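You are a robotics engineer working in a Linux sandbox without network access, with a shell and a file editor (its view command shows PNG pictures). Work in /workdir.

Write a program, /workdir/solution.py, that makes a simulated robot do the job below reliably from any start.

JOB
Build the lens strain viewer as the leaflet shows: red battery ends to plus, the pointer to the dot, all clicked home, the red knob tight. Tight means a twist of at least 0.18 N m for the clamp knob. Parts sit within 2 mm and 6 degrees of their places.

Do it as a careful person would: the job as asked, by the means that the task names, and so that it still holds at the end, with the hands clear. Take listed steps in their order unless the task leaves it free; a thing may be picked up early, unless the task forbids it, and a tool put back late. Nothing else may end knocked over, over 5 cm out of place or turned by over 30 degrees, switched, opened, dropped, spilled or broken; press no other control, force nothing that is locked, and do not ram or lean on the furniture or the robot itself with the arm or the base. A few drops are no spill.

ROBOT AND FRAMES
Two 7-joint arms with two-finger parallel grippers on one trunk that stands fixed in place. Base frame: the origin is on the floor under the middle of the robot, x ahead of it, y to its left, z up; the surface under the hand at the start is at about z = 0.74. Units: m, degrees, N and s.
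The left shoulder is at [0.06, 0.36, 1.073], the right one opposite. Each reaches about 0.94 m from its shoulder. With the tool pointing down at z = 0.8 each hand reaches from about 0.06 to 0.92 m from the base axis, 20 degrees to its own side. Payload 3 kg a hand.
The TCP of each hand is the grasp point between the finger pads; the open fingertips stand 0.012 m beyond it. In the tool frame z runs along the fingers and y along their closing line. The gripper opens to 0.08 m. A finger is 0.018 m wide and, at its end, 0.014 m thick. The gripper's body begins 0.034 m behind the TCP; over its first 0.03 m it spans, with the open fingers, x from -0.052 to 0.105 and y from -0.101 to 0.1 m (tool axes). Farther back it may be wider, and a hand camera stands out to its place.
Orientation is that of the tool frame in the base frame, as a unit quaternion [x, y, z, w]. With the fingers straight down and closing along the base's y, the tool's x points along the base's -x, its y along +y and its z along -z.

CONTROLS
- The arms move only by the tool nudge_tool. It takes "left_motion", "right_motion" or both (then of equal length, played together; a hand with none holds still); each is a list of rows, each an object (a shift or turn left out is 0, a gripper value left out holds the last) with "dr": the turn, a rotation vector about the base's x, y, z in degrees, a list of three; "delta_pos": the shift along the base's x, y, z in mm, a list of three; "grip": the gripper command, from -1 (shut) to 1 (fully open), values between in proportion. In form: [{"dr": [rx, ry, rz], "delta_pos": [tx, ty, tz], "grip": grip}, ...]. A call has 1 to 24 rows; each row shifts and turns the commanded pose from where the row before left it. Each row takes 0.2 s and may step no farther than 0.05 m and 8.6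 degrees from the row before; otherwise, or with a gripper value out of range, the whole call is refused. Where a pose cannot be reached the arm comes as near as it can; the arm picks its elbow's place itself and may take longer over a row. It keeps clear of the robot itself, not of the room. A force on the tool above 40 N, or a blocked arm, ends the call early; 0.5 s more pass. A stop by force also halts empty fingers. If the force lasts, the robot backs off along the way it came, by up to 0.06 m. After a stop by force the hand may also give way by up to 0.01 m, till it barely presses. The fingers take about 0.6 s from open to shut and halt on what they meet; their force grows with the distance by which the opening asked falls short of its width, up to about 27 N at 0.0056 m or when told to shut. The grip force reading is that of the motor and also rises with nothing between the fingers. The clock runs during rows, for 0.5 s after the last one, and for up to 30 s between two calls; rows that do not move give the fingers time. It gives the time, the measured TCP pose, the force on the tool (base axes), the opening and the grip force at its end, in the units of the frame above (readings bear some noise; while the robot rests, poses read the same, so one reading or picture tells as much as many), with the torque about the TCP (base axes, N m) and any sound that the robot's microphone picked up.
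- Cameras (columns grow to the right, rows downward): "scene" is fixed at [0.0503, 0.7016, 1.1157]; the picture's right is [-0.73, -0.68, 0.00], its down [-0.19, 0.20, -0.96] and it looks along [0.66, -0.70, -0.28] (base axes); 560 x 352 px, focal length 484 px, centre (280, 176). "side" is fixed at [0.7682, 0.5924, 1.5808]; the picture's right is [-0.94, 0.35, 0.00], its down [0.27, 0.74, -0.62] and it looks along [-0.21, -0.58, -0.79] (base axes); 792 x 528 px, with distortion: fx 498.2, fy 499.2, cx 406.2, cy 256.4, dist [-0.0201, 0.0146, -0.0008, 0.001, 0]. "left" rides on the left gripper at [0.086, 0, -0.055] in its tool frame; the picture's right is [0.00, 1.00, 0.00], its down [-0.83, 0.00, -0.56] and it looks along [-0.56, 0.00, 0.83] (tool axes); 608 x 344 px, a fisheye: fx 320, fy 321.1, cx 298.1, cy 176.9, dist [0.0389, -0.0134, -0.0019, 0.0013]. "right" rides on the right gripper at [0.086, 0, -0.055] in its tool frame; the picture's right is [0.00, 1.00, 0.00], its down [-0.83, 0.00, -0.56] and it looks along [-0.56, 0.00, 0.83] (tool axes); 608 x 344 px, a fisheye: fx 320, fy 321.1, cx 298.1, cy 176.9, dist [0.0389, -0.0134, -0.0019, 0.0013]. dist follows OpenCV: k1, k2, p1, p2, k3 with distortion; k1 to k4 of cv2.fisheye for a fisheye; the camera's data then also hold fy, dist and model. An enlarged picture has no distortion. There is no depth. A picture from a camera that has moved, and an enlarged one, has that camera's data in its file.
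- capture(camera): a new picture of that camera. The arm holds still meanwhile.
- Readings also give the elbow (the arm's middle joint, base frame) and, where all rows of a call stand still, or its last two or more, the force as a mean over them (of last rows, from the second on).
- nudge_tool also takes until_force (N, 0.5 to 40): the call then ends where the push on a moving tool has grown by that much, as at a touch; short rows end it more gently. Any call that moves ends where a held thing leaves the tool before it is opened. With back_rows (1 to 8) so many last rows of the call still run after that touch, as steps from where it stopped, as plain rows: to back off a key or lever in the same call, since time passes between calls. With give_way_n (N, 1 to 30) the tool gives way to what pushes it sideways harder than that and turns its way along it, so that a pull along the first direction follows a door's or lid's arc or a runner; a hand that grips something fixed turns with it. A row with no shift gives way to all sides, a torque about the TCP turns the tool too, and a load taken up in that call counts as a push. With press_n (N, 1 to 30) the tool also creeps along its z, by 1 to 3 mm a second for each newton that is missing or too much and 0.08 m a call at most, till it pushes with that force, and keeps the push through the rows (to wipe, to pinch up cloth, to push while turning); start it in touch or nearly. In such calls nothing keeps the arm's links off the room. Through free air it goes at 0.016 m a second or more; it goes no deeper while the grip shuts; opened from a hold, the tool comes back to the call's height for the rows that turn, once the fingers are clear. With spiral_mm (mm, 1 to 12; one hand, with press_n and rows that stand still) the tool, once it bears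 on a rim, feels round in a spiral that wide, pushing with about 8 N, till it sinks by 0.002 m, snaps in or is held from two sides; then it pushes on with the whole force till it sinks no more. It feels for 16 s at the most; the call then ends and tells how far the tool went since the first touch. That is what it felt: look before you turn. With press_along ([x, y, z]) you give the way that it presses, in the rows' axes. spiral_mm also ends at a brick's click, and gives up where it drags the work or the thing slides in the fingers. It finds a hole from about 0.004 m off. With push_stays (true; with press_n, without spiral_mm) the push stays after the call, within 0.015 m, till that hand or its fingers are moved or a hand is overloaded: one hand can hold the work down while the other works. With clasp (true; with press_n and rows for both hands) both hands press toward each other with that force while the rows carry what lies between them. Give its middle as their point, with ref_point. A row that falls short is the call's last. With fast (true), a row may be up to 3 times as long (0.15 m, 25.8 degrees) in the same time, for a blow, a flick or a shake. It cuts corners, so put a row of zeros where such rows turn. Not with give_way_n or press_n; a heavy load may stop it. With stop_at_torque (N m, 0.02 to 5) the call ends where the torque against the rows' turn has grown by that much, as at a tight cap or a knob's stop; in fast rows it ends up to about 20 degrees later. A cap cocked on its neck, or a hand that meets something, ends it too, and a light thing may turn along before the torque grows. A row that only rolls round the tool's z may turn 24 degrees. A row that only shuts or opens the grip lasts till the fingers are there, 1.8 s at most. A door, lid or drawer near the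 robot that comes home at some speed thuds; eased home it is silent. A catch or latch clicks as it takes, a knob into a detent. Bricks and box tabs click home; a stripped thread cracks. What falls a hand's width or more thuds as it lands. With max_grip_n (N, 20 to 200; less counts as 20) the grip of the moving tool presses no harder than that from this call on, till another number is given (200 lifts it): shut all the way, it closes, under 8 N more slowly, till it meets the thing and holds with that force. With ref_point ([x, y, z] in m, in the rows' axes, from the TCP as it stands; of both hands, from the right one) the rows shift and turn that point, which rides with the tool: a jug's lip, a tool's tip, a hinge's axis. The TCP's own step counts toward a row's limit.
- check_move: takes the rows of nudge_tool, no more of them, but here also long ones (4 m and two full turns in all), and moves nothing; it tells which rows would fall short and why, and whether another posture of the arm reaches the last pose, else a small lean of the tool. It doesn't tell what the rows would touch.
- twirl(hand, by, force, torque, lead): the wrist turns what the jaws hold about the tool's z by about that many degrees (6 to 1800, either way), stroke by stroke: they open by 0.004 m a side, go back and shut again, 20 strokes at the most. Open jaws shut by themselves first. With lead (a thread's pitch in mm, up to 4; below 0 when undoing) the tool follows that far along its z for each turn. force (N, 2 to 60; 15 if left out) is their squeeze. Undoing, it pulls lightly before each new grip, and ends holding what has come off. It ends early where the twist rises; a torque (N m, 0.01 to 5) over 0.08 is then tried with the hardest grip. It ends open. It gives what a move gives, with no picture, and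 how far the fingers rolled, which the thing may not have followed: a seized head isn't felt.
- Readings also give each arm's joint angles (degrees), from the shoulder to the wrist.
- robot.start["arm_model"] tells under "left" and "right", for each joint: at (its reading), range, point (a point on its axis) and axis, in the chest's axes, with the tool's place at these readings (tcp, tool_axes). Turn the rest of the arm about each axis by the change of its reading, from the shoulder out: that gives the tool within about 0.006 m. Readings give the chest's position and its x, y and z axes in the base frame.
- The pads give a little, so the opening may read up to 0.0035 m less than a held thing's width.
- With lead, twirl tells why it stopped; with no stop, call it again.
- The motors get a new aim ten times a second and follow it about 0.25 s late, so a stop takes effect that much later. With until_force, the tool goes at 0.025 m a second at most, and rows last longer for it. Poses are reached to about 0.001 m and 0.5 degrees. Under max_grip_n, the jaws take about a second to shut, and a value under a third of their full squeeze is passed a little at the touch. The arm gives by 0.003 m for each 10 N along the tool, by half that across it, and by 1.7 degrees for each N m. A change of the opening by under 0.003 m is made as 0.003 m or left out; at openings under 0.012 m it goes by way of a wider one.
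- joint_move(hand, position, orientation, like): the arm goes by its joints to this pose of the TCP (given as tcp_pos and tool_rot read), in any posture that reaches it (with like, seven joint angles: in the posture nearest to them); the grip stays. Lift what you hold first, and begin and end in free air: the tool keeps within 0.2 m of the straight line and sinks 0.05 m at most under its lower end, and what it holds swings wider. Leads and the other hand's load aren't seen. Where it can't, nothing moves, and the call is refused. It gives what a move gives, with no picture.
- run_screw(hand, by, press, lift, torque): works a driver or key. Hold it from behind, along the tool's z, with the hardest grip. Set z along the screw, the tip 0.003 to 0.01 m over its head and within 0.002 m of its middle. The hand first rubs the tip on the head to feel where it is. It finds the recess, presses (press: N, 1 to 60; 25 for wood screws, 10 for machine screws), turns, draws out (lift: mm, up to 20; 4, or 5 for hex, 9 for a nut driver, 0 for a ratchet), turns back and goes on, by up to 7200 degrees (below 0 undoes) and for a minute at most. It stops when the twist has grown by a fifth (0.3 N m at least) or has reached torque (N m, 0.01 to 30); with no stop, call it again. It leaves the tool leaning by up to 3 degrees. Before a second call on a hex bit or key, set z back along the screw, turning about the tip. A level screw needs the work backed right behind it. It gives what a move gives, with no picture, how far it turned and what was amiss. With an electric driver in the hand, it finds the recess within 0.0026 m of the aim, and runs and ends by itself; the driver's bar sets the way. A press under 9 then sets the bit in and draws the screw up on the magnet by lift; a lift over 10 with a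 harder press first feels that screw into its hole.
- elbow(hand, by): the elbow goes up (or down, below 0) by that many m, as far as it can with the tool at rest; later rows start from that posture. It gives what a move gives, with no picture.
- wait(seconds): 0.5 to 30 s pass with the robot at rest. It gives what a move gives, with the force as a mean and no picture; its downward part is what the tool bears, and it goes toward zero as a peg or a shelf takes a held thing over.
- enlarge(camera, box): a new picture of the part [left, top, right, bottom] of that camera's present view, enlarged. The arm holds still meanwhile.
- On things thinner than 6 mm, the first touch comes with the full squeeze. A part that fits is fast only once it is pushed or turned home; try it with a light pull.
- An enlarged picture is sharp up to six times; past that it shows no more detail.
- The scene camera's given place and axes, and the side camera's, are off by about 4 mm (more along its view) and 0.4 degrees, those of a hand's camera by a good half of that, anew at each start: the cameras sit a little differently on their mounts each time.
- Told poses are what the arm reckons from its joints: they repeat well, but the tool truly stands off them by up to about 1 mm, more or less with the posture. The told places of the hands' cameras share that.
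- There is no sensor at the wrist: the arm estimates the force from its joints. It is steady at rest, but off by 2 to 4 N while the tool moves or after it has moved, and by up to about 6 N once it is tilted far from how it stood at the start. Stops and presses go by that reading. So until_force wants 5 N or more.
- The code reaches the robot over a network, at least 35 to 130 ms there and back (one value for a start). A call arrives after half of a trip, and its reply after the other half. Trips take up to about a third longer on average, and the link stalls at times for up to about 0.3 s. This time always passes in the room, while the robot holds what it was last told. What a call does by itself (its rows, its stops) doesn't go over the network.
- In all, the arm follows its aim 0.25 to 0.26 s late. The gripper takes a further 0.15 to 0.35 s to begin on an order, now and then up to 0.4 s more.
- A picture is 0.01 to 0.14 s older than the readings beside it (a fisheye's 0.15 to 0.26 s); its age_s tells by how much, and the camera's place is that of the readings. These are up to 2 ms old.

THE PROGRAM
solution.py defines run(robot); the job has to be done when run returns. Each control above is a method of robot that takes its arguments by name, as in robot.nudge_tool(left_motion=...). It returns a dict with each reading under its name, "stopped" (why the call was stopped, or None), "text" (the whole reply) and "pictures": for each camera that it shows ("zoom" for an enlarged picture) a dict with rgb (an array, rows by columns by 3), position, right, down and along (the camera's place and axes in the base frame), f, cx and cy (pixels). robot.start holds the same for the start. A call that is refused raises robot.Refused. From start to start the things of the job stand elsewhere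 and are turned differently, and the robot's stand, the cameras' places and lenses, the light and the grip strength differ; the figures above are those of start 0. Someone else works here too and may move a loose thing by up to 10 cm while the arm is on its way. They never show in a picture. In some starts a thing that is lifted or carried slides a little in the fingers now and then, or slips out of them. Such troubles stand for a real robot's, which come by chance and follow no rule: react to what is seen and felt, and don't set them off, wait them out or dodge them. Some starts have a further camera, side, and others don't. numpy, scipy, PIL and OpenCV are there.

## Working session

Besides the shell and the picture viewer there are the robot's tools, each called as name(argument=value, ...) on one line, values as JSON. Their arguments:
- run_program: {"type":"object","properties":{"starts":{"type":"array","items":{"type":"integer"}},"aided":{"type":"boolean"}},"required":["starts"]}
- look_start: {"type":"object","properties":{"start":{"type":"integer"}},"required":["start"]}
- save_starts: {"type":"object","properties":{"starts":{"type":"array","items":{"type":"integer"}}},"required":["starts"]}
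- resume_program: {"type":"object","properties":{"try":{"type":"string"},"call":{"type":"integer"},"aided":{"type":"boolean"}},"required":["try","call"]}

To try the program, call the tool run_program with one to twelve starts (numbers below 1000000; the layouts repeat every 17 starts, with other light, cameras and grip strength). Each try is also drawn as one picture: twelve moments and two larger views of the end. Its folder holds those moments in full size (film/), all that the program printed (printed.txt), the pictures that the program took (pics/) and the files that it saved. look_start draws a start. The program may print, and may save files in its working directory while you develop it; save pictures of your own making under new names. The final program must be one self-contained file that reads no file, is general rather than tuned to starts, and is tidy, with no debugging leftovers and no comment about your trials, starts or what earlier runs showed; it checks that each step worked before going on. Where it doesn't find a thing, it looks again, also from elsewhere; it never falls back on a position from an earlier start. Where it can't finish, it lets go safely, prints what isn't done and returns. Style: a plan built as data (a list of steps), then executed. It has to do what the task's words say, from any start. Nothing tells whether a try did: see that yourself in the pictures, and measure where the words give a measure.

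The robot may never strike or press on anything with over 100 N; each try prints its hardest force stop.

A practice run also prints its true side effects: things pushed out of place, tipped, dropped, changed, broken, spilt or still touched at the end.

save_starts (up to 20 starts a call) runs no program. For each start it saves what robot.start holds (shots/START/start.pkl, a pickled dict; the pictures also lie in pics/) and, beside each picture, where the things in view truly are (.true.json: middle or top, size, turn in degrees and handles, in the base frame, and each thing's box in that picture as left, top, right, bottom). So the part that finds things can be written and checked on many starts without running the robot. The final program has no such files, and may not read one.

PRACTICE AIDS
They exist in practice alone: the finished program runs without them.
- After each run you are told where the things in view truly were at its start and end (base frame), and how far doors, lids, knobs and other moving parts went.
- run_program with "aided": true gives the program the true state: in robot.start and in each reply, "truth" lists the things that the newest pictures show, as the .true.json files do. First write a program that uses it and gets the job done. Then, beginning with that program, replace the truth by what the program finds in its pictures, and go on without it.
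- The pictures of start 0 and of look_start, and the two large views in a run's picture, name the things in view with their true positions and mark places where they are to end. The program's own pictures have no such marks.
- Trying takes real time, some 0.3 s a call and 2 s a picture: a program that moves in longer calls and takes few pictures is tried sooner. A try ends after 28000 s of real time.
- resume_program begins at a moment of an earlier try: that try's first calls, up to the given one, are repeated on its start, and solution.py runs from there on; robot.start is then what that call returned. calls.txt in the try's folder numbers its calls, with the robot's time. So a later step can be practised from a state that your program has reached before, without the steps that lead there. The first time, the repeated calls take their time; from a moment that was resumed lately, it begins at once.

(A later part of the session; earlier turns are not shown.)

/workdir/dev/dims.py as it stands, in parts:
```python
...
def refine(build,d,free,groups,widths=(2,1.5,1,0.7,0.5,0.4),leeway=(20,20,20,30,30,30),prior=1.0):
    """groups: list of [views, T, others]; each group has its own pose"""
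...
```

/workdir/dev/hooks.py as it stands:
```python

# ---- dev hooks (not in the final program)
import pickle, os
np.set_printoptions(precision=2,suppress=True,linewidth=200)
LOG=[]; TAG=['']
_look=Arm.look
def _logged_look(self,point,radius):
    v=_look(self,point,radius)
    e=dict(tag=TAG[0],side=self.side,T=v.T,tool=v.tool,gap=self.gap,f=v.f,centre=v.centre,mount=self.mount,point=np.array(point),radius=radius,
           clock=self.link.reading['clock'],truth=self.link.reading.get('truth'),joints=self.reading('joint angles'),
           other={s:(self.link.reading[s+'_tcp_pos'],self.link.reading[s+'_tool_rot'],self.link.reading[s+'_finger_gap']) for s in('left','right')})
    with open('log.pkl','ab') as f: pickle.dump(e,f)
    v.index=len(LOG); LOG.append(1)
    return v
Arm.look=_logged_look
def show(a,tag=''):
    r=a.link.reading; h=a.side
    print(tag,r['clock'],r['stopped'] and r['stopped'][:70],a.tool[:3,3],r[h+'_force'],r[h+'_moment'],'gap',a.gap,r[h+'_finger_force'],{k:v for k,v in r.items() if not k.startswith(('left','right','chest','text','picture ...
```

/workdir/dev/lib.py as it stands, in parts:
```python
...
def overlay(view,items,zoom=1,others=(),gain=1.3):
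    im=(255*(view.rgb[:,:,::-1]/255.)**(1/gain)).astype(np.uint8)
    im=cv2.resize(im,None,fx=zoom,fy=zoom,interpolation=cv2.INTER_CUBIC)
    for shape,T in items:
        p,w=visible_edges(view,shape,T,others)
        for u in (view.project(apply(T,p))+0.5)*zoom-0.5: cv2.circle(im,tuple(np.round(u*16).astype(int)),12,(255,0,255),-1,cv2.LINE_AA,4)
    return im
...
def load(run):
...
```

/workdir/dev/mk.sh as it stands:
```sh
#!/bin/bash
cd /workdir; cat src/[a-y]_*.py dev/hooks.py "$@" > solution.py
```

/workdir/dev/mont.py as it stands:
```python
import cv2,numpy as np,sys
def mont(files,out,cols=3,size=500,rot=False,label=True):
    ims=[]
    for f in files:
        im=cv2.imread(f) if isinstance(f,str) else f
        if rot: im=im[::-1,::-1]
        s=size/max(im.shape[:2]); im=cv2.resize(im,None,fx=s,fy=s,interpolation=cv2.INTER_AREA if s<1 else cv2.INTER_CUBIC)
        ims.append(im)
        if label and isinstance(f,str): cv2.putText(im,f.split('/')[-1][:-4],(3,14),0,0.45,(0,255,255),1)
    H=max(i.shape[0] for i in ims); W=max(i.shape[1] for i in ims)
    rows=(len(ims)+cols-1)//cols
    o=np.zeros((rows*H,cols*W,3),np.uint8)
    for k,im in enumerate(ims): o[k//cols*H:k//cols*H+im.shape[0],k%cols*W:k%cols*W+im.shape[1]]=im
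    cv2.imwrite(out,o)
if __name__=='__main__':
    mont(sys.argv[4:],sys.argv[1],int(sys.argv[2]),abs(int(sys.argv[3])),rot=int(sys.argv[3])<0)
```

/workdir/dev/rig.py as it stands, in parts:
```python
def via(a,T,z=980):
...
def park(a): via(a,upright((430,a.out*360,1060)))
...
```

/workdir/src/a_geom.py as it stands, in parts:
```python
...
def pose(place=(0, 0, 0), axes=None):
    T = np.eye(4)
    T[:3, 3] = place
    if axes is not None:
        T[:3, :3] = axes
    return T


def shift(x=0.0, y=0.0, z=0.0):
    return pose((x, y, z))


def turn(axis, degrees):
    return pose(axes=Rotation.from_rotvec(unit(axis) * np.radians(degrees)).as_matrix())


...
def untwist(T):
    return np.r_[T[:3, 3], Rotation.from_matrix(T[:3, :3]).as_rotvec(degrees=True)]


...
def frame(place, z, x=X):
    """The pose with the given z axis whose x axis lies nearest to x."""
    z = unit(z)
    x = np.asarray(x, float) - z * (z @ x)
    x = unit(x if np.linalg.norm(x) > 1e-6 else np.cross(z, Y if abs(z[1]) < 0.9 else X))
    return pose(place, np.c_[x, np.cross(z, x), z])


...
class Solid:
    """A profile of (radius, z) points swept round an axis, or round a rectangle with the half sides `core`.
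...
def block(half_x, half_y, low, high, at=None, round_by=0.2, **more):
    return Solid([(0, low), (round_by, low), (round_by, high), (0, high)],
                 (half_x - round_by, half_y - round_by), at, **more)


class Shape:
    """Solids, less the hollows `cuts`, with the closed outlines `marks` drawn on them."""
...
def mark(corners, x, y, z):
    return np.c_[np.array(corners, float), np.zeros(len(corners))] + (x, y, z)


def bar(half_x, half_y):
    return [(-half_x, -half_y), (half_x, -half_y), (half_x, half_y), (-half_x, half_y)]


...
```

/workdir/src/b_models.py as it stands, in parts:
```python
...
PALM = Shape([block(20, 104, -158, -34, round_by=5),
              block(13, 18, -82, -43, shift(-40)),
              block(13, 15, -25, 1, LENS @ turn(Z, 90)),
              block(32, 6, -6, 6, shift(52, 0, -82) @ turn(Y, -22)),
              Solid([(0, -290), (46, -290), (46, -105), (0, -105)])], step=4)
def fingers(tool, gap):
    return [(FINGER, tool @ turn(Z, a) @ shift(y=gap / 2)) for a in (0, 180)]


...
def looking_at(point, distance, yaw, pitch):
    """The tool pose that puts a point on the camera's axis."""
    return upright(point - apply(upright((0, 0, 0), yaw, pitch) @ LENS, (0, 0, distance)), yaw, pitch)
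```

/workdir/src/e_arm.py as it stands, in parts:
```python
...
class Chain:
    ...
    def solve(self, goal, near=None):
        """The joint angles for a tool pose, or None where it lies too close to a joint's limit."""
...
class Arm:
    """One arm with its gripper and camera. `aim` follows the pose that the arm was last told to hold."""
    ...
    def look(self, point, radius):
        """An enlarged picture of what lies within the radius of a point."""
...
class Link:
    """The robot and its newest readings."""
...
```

View /workdir/pics/m.png

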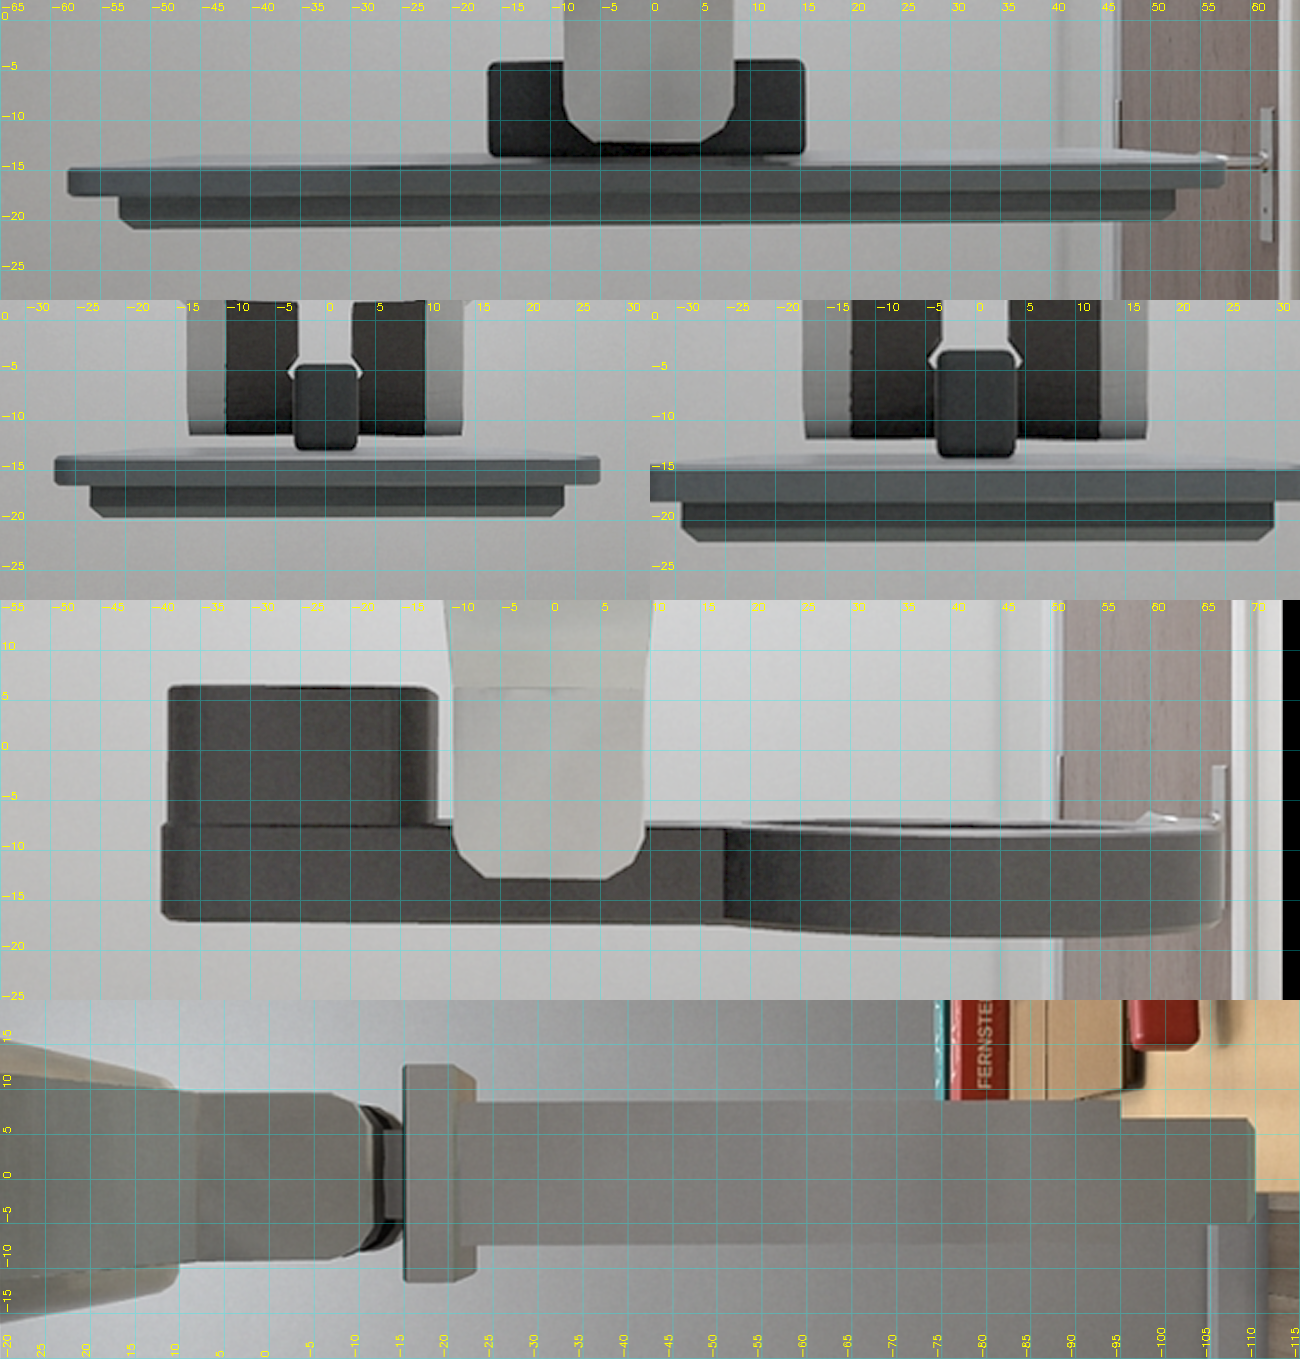

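View /workdir/pics/m2.png

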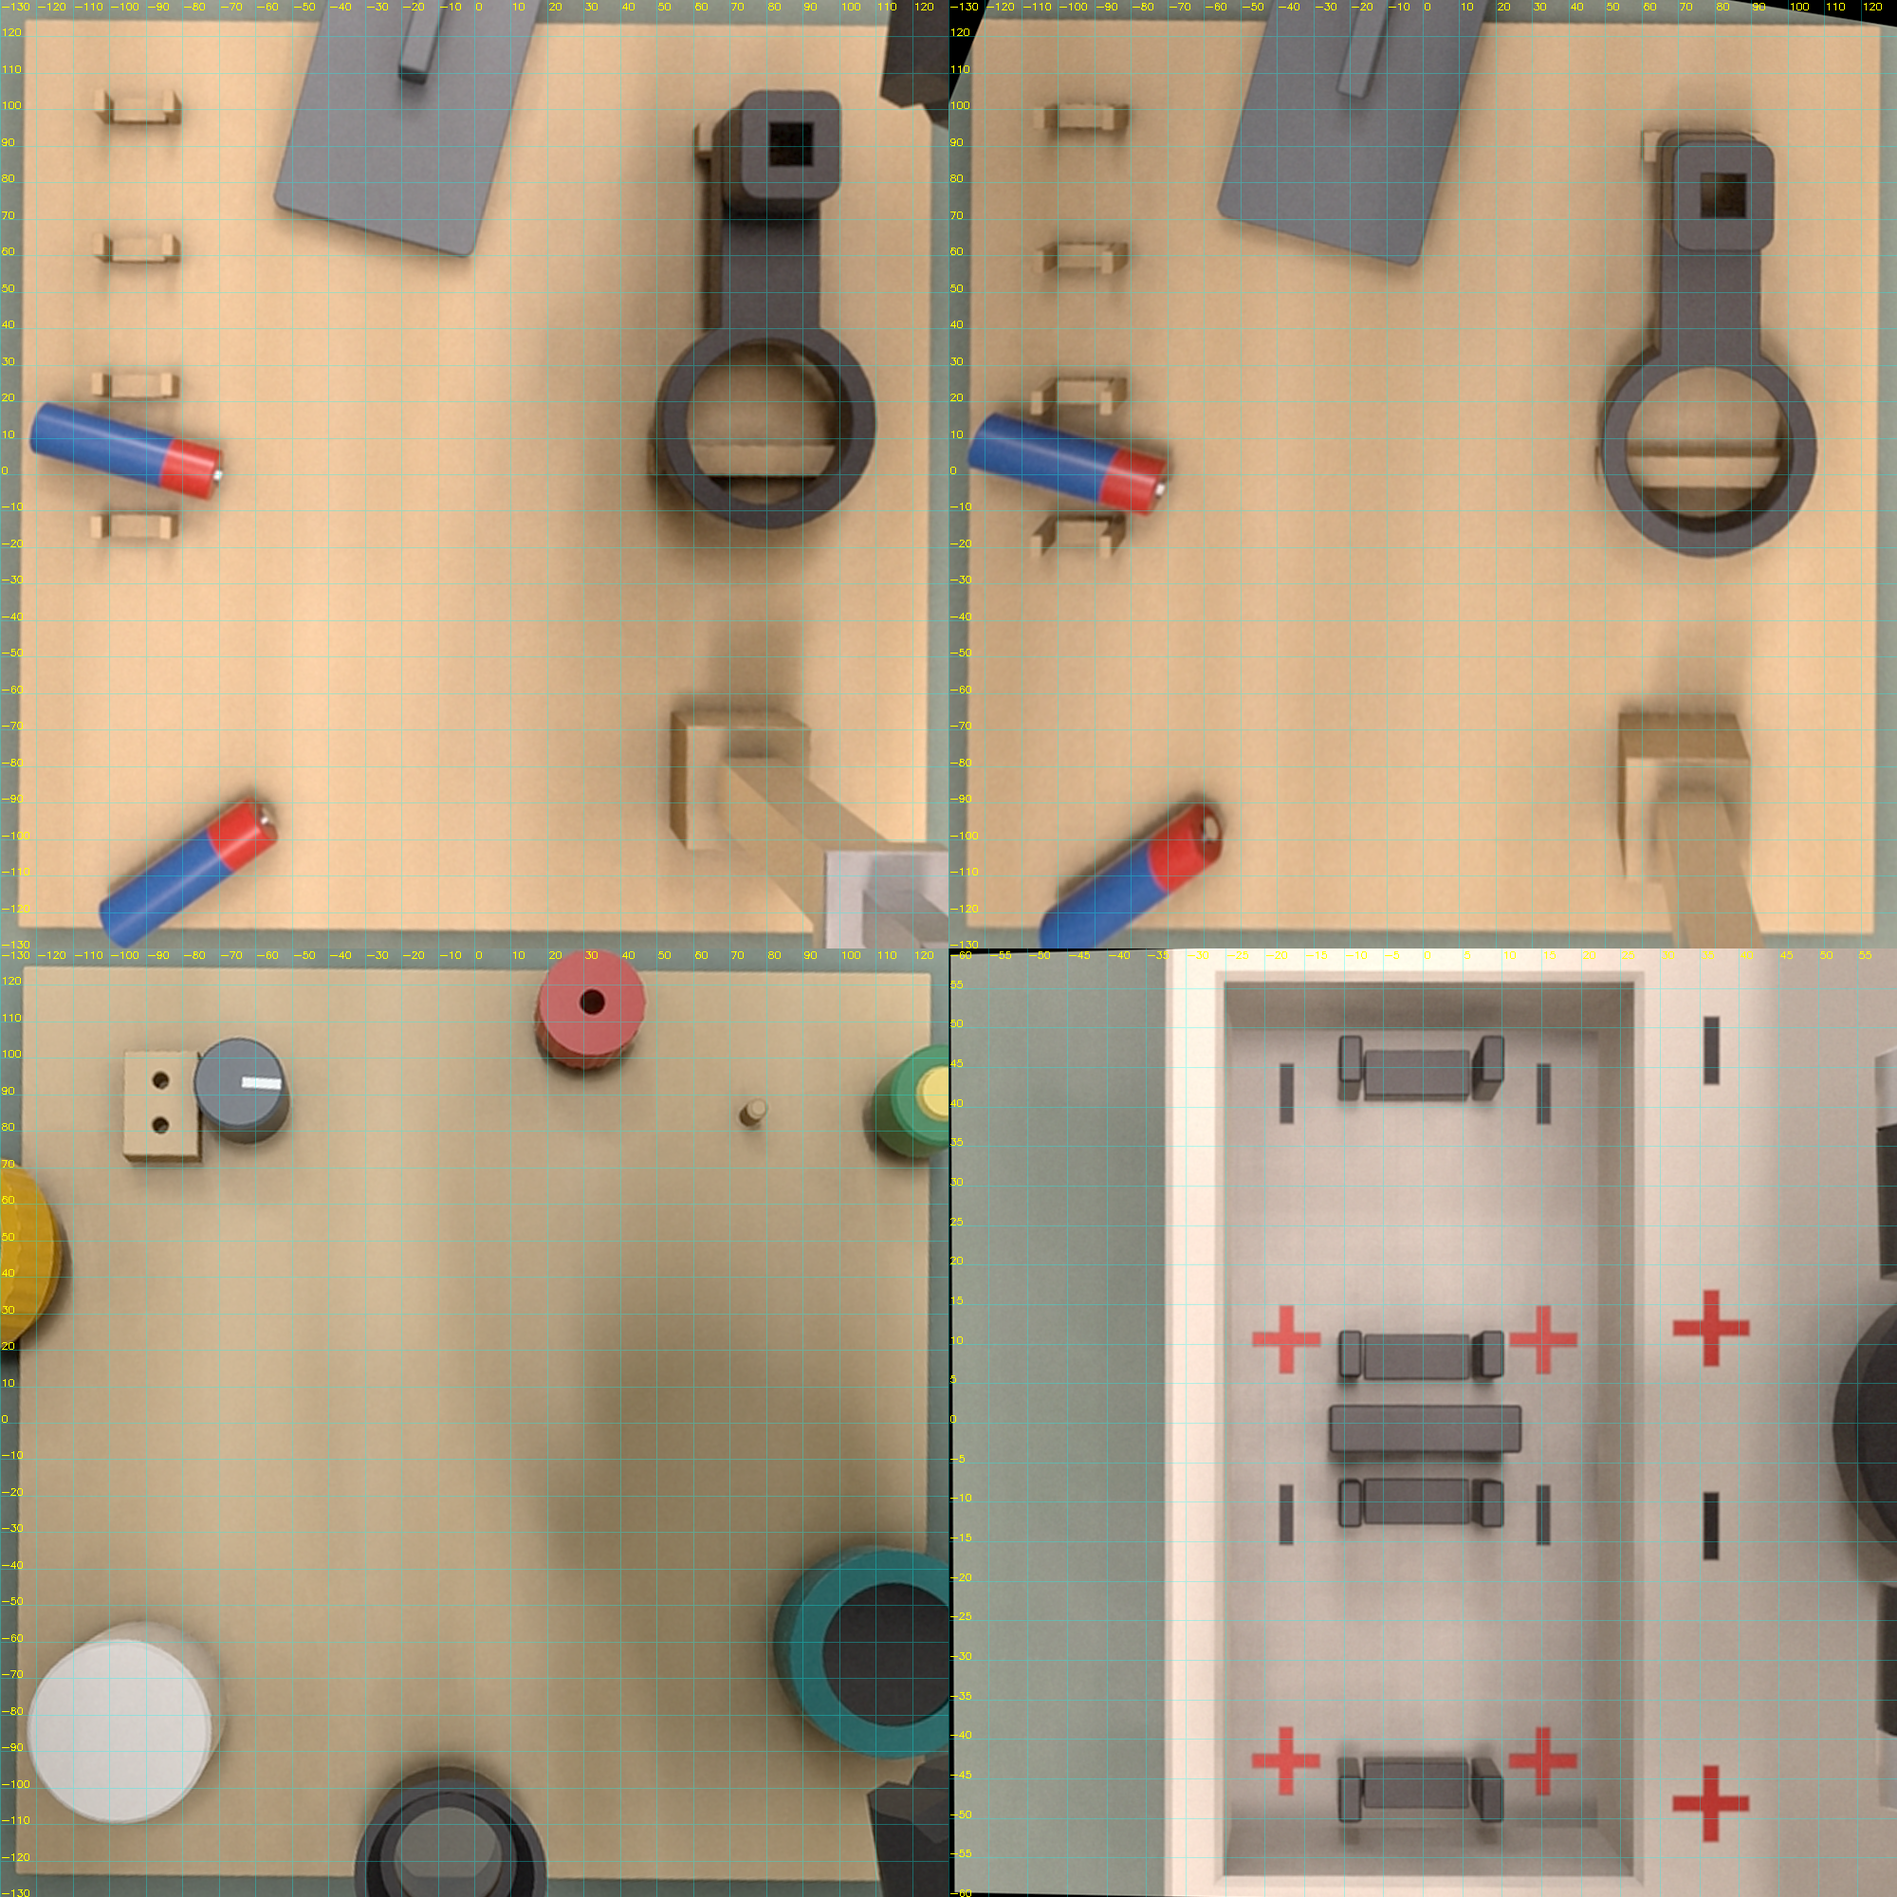

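```bash
cd /workdir && cat > dev/pfit2.py <<'E'
from dims import *
def O(d): return type('o',(),d)
def cover(d):
    g=O(d); return Shape([block(59,28,g.z0,g.z1,round_by=g.rr),Solid([(0,0),(.3,0),(1.8,1.5),(1.8,g.z0),(0,g.z0)],(g.px-1.8,g.py-1.8)),block(g.rx,g.ry,g.z1,g.h,round_by=1)],step=2)
def arm(d):
    g=O(d); return Shape([Solid([(g.ri,5),(g.ri,0),(28,0),(28,g.t),(g.ri,g.t),(g.ri,5)],at=shift(g.L)),block(g.bx,g.by,0,24,round_by=g.rr),block(22,g.w,0,g.t,shift(22))],[block(g.hh,g.hh,-5,30)],[mark(bar(g.hh,g.hh),0,0,24)],step=2)
def column(d):
    g=O(d); return Shape([block(g.f,g.f,0,g.z0),block(g.s,g.s,g.z0,g.z1),block(12,12,g.z1,g.z2),block(g.p,g.p,g.z2,g.z3),Solid([(0,g.z3),(g.r,g.z3),(g.r,134),(g.r-1,135),(0,135)])],step=2)
def batt(d):
    g=O(d); return Shape([Solid([(0,-25),(g.r-.5,-25),(g.r,-24.5),(g.r,g.z0),(g.r,g.z1-.5),(g.r-.5,g.z1),(g.rn,g.z1),(g.rn,25.2),(0,25.2)],lines=(3,))],step=1)
def lboard(d):
    g=O(d); S=[block(125,125,-12,0),block(g.kb,g.kb,0,g.kh,shift(g.kx,g.ky),lines=(2,)),block(g.r1w,g.rt,0,7,shift(g.ax,g.r1y),lines=(2,)),block(g.r2w,g.rt,0,7,shift(g.ax,g.r2y),lines=(2,))]
    for y in (g.y0,g.y1,g.y2,g.y3):
        S+=[block(g.pw,g.ct,0,g.ch,shift(g.cx+s*g.px,y),lines=(2,)) for s in(-1,1)]+[block(g.px,g.ct,0,g.cb,shift(g.cx,y),lines=(2,))]
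    return Shape(S,step=2)
def rboard(d):
    g=O(d); return Shape([block(125,125,-12,0),block(g.kw,g.kl,0,8,shift(g.kx,g.ky),lines=(2,)),Solid([(0,0),(g.r,0),(g.r,8),(0,8)],at=shift(g.px,g.py))],step=2)
P={'battery cover':(cover,dict(z0=3.5,z1=6.5,rr=3,px=54,py=24.5,rx=18,ry=4,h=17.5),shift(z=20.5)@turn(X,180)),
'filter arm':(arm,dict(ri=21.5,t=10,L=68,bx=14,by=13,rr=5,w=13,hh=5.5),shift(26,0,17.3)@turn(Y,180)),
'square column':(column,dict(f=6,z0=15,s=8,z1=89,z2=96,p=5,z3=119,r=3),shift(z=111)@turn(X,180))}
V=load('011'); ims=[]
for name in P:
    build,d,rel=P[name]; groups=[]
    for v in V:
        if v.tag.split(' ',1)[-1]==name:
            p,q,g=v.other['left']; T=pose(np.array(p)*1000,Rotation.from_quat(q).as_matrix())
            if v.tag.startswith('pre'): T=T@shift(z=50)
            else: v.hand=fingers(T,g*1000)+[(PALM,T)]*(v.side=='right')
            groups.append([[v],T@rel,()])
    if name=='square column': groups.append([V[10:16],shift(642,263,754)@turn(Z,9),[(Shape([block(16,16,0,18)]),shift(642,263,752)@turn(Z,9))]])
    print(name); d=refine(build,d,list(d),groups,widths=(2,1.5,1,.7,.5,.4),leeway=(2,2,1,2,2,2))
    ims+=[overlay(g[0][0],[(build(d),g[1])],gain=1.8) for g in (groups[0],groups[-1])]
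g=[[[V[8],V[9],V[10],V[12],V[13],V[15],V[16],V[22],V[28],V[29],V[35]],shift(561,332,752)@turn(Z,9),()]]
d=refine(lboard,dict(kb=16,kh=16,kx=69,ky=-81,r1w=27,rt=4,ax=76,r1y=3,r2w=16,r2y=89,y0=-14,y1=24,y2=62,y3=100,pw=2,ct=3,ch=14,cx=-93,px=9.5,cb=4),['kb','kh','kx','ky','r1w','rt','ax','r1y','r2w','r2y','y0','y1','y2','y3','pw','ct','ch','cx','px','cb'],g,widths=(2,1.5,1,.7,.5))
print(untwist(g[0][1])); ims+=[overlay(V[9],[(lboard(d),g[0][1])])]
g=[[[V[40],V[41]],shift(588,-221,752)@turn(Z,-11),()]]
d=refine(rboard,dict(kw=10.5,kl=15,kx=-86,ky=86,r=2.7,px=76,py=82),'kw kl kx ky r px py'.split(),g,widths=(2,1.5,1,.7)); print(untwist(g[0][1]))
g=[[[V[8],V[9],V[16]],frame((468,324,759),(np.cos(-.1),np.sin(-.1),0),Z),()]]
d=refine(batt,dict(r=7.1,z0=10,z1=24,rn=2.5),'r z0 z1 rn'.split(),g,widths=(2,1.5,1,.7,.5)); ims+=[overlay(V[16],[(batt(d),g[0][1])])]
mont(ims,'/workdir/pics/m.png',4,480)
E
cd dev && python pfit2.py | grep -v share
```

```text
battery cover
{'z0': 3.34, 'z1': 6.28, 'rr': 2.49, 'px': 54.57, 'py': 24.95, 'rx': 17.92, 'ry': 4.04, 'h': 17.8}
filter arm
{'ri': 22.1, 't': 9.58, 'L': 69.23, 'bx': 13.61, 'by': 12.47, 'rr': 4.42, 'w': 12.99, 'hh': 5.26}
square column
{'f': 6.06, 'z0': 15.65, 's': 8.09, 'z1': 90.39, 'z2': 96.15, 'p': 5.06, 'z3': 118.86, 'r': 2.83}
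{'kb': 15.9, 'kh': 17.96, 'kx': 70.06, 'ky': -80.08, 'r1w': 26.49, 'rt': 4.06, 'ax': 75.85, 'r1y': 4.53, 'r2w': 16.28, 'r2y': 89.21, 'y0': -13.8, 'y1': 24.07, 'y2': 61.15, 'y3': 99.09, 'pw': 1.77, 'ct': 2.83, 'ch': 12.54, 'cx': -92.23, 'px': 9.16, 'cb': 4.42}
[561.03 331.28 750.87  -0.07  -0.05   8.65]
{'kw': 9.69, 'kl': 13.93, 'kx': -85.13, 'ky': 85.17, 'r': 2.26, 'px': 74.66, 'py': 82.49}
[ 587.65 -221.12  750.72    0.12   -0.02  -11.44]
{'r': 6.81, 'z0': 10.51, 'z1': 23.77, 'rn': 1.28}
```

View /workdir/pics/m.png

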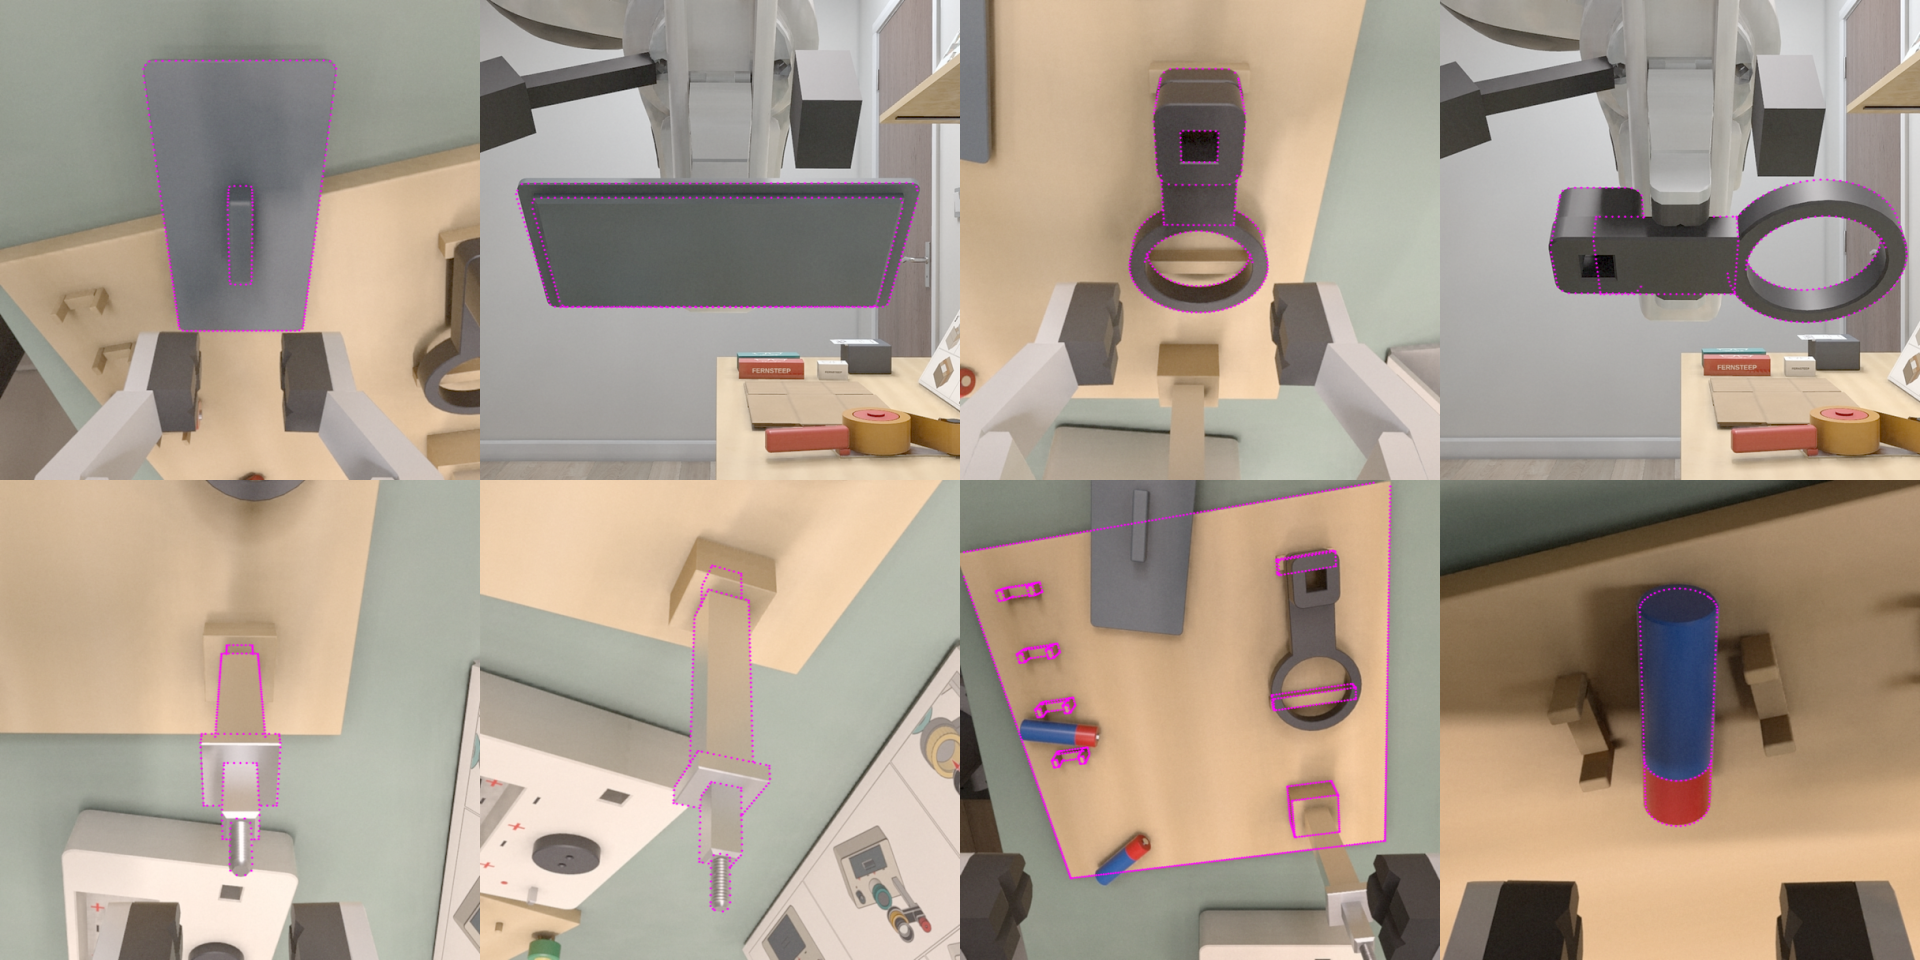

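View /workdir/runs/011_start2/film.png

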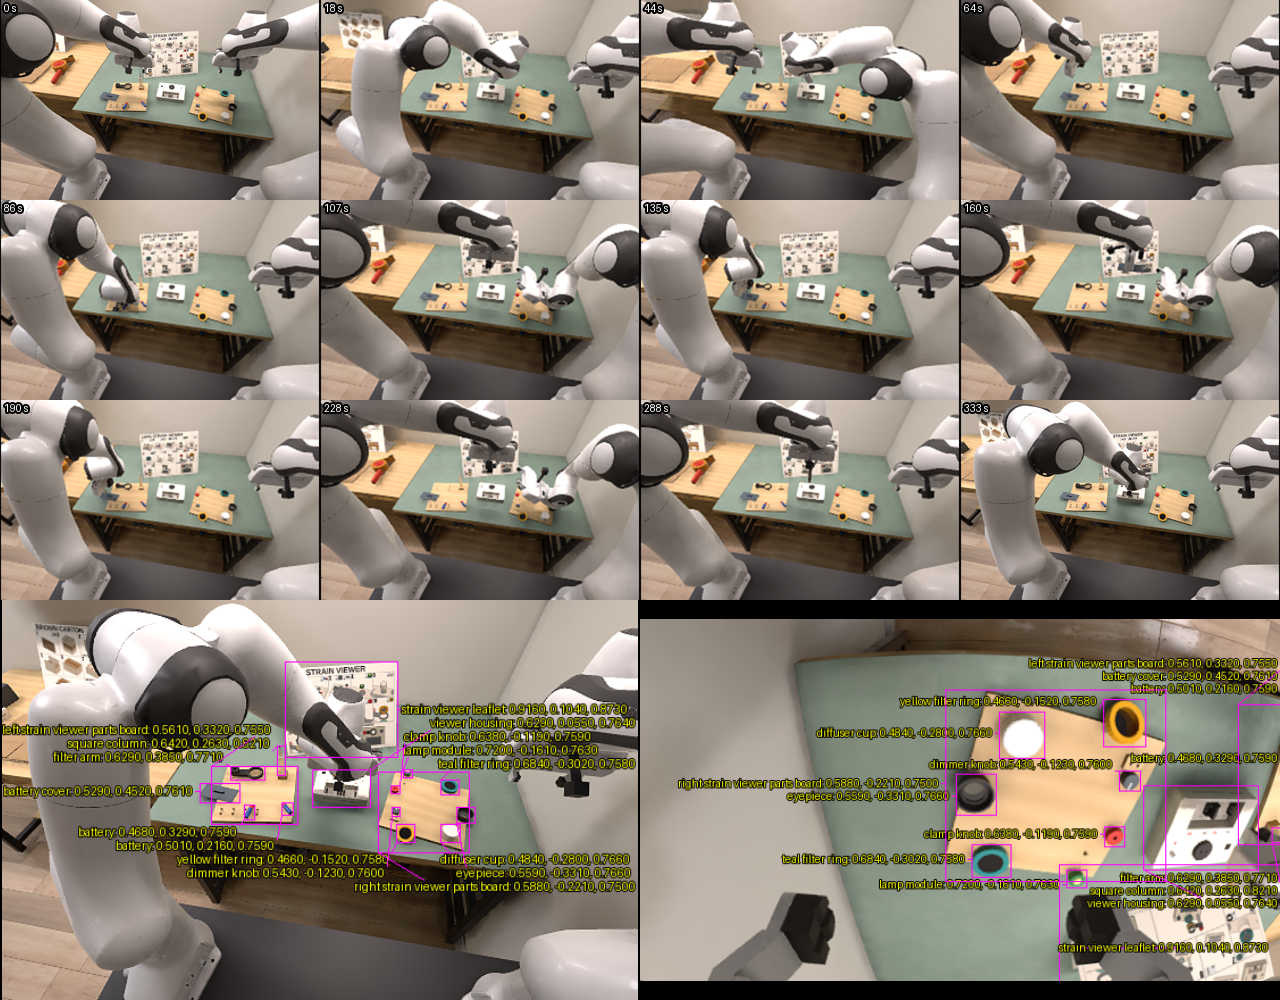

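```bash
cd /workdir
cat > dev/t3.py <<'E'
def run(robot):
    link=Link(robot); L,R=Arm(link,'left'),Arm(link,'right'); TT={t['name']:t for t in robot.start['truth']}
    C=np.array(TT['viewer housing']['centre'])*1000
    park(L); park(R)
    for a in (L,R):
        sg=a.out; TAG[0]='first'
        p=np.array([600,0,760.]); via(a,looking_at(p,400,-60*sg,5),1050); a.look(p,270)
        p=np.array([C[0]-10,C[1]+sg*290,760]); TAG[0]='survey'
        for yaw,pitch in ((0,8),(-90,18),(-180,18)):
            T=looking_at(p,400,yaw*sg,pitch); print(T[:3,3],a.chain.solve(T))
            if a.chain.solve(T) is None: continue
            via(a,T,1040); a.look(p,270)
        park(a)
E
dev/mk.sh dev/rig.py dev/t3.py; cat > /tmp/a.py <<'E'
import sys; sys.path.insert(0,'/workdir/dev')
from lib import *
class Rb: pass
for s in (0,2,13):
  r=Rb(); r.start=pickle.load(open(f'/workdir/shots/{s}/start.pkl','rb')); link=Link(r)
  for side in ('left','right'):
    a=Arm(link,side); sg=a.out
    print(s,side,a.chain.solve(looking_at(np.array([600,0,760.]),400,-60*sg,5)))
    for C in ((679,55),(679,-95),(479,55),(479,-95)):
        p=np.array([C[0]-10,C[1]+sg*290,760])
        print(C,[(a.chain.solve(looking_at(p,400,yaw*sg,pitch)) is not None,looking_at(p,400,yaw*sg,pitch)[:3,3].round()) for yaw,pitch in ((0,8),(-90,18),(-180,18))])
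  break
E
python /tmp/a.py
```

```text
0 left [ 29.19   3.88   0.   116.5   -2.85  63.93 -29.49]
(679, 55) [(True, array([ 570.,  345., 1052.])), (True, array([ 669.,  392., 1065.])), (True, array([ 716.,  345., 1065.]))]
(679, -95) [(True, array([ 570.,  195., 1052.])), (True, array([ 669.,  242., 1065.])), (True, array([ 716.,  195., 1065.]))]
(479, 55) [(True, array([ 370.,  345., 1052.])), (True, array([ 469.,  392., 1065.])), (True, array([ 516.,  345., 1065.]))]
(479, -95) [(True, array([ 370.,  195., 1052.])), (True, array([ 469.,  242., 1065.])), (True, array([ 516.,  195., 1065.]))]
0 right [ 29.11   3.8    0.   116.62  -2.85  63.91 -29.52]
(679, 55) [(True, array([ 570., -235., 1052.])), (True, array([ 669., -282., 1065.])), (True, array([ 716., -235., 1065.]))]
(679, -95) [(True, array([ 570., -385., 1052.])), (True, array([ 669., -432., 1065.])), (True, array([ 716., -385., 1065.]))]
(479, 55) [(True, array([ 370., -235., 1052.])), (True, array([ 469., -282., 1065.])), (True, array([ 516., -235., 1065.]))]
(479, -95) [(True, array([ 370., -385., 1052.])), (True, array([ 469., -432., 1065.])), (True, array([ 516., -385., 1065.]))]
```

```bash
cd /workdir && sed -i 's/; print(T\[:3,3\],a.chain.solve(T))//' dev/t3.py && dev/mk.sh dev/rig.py dev/t3.py
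```

```text
(no output)
```

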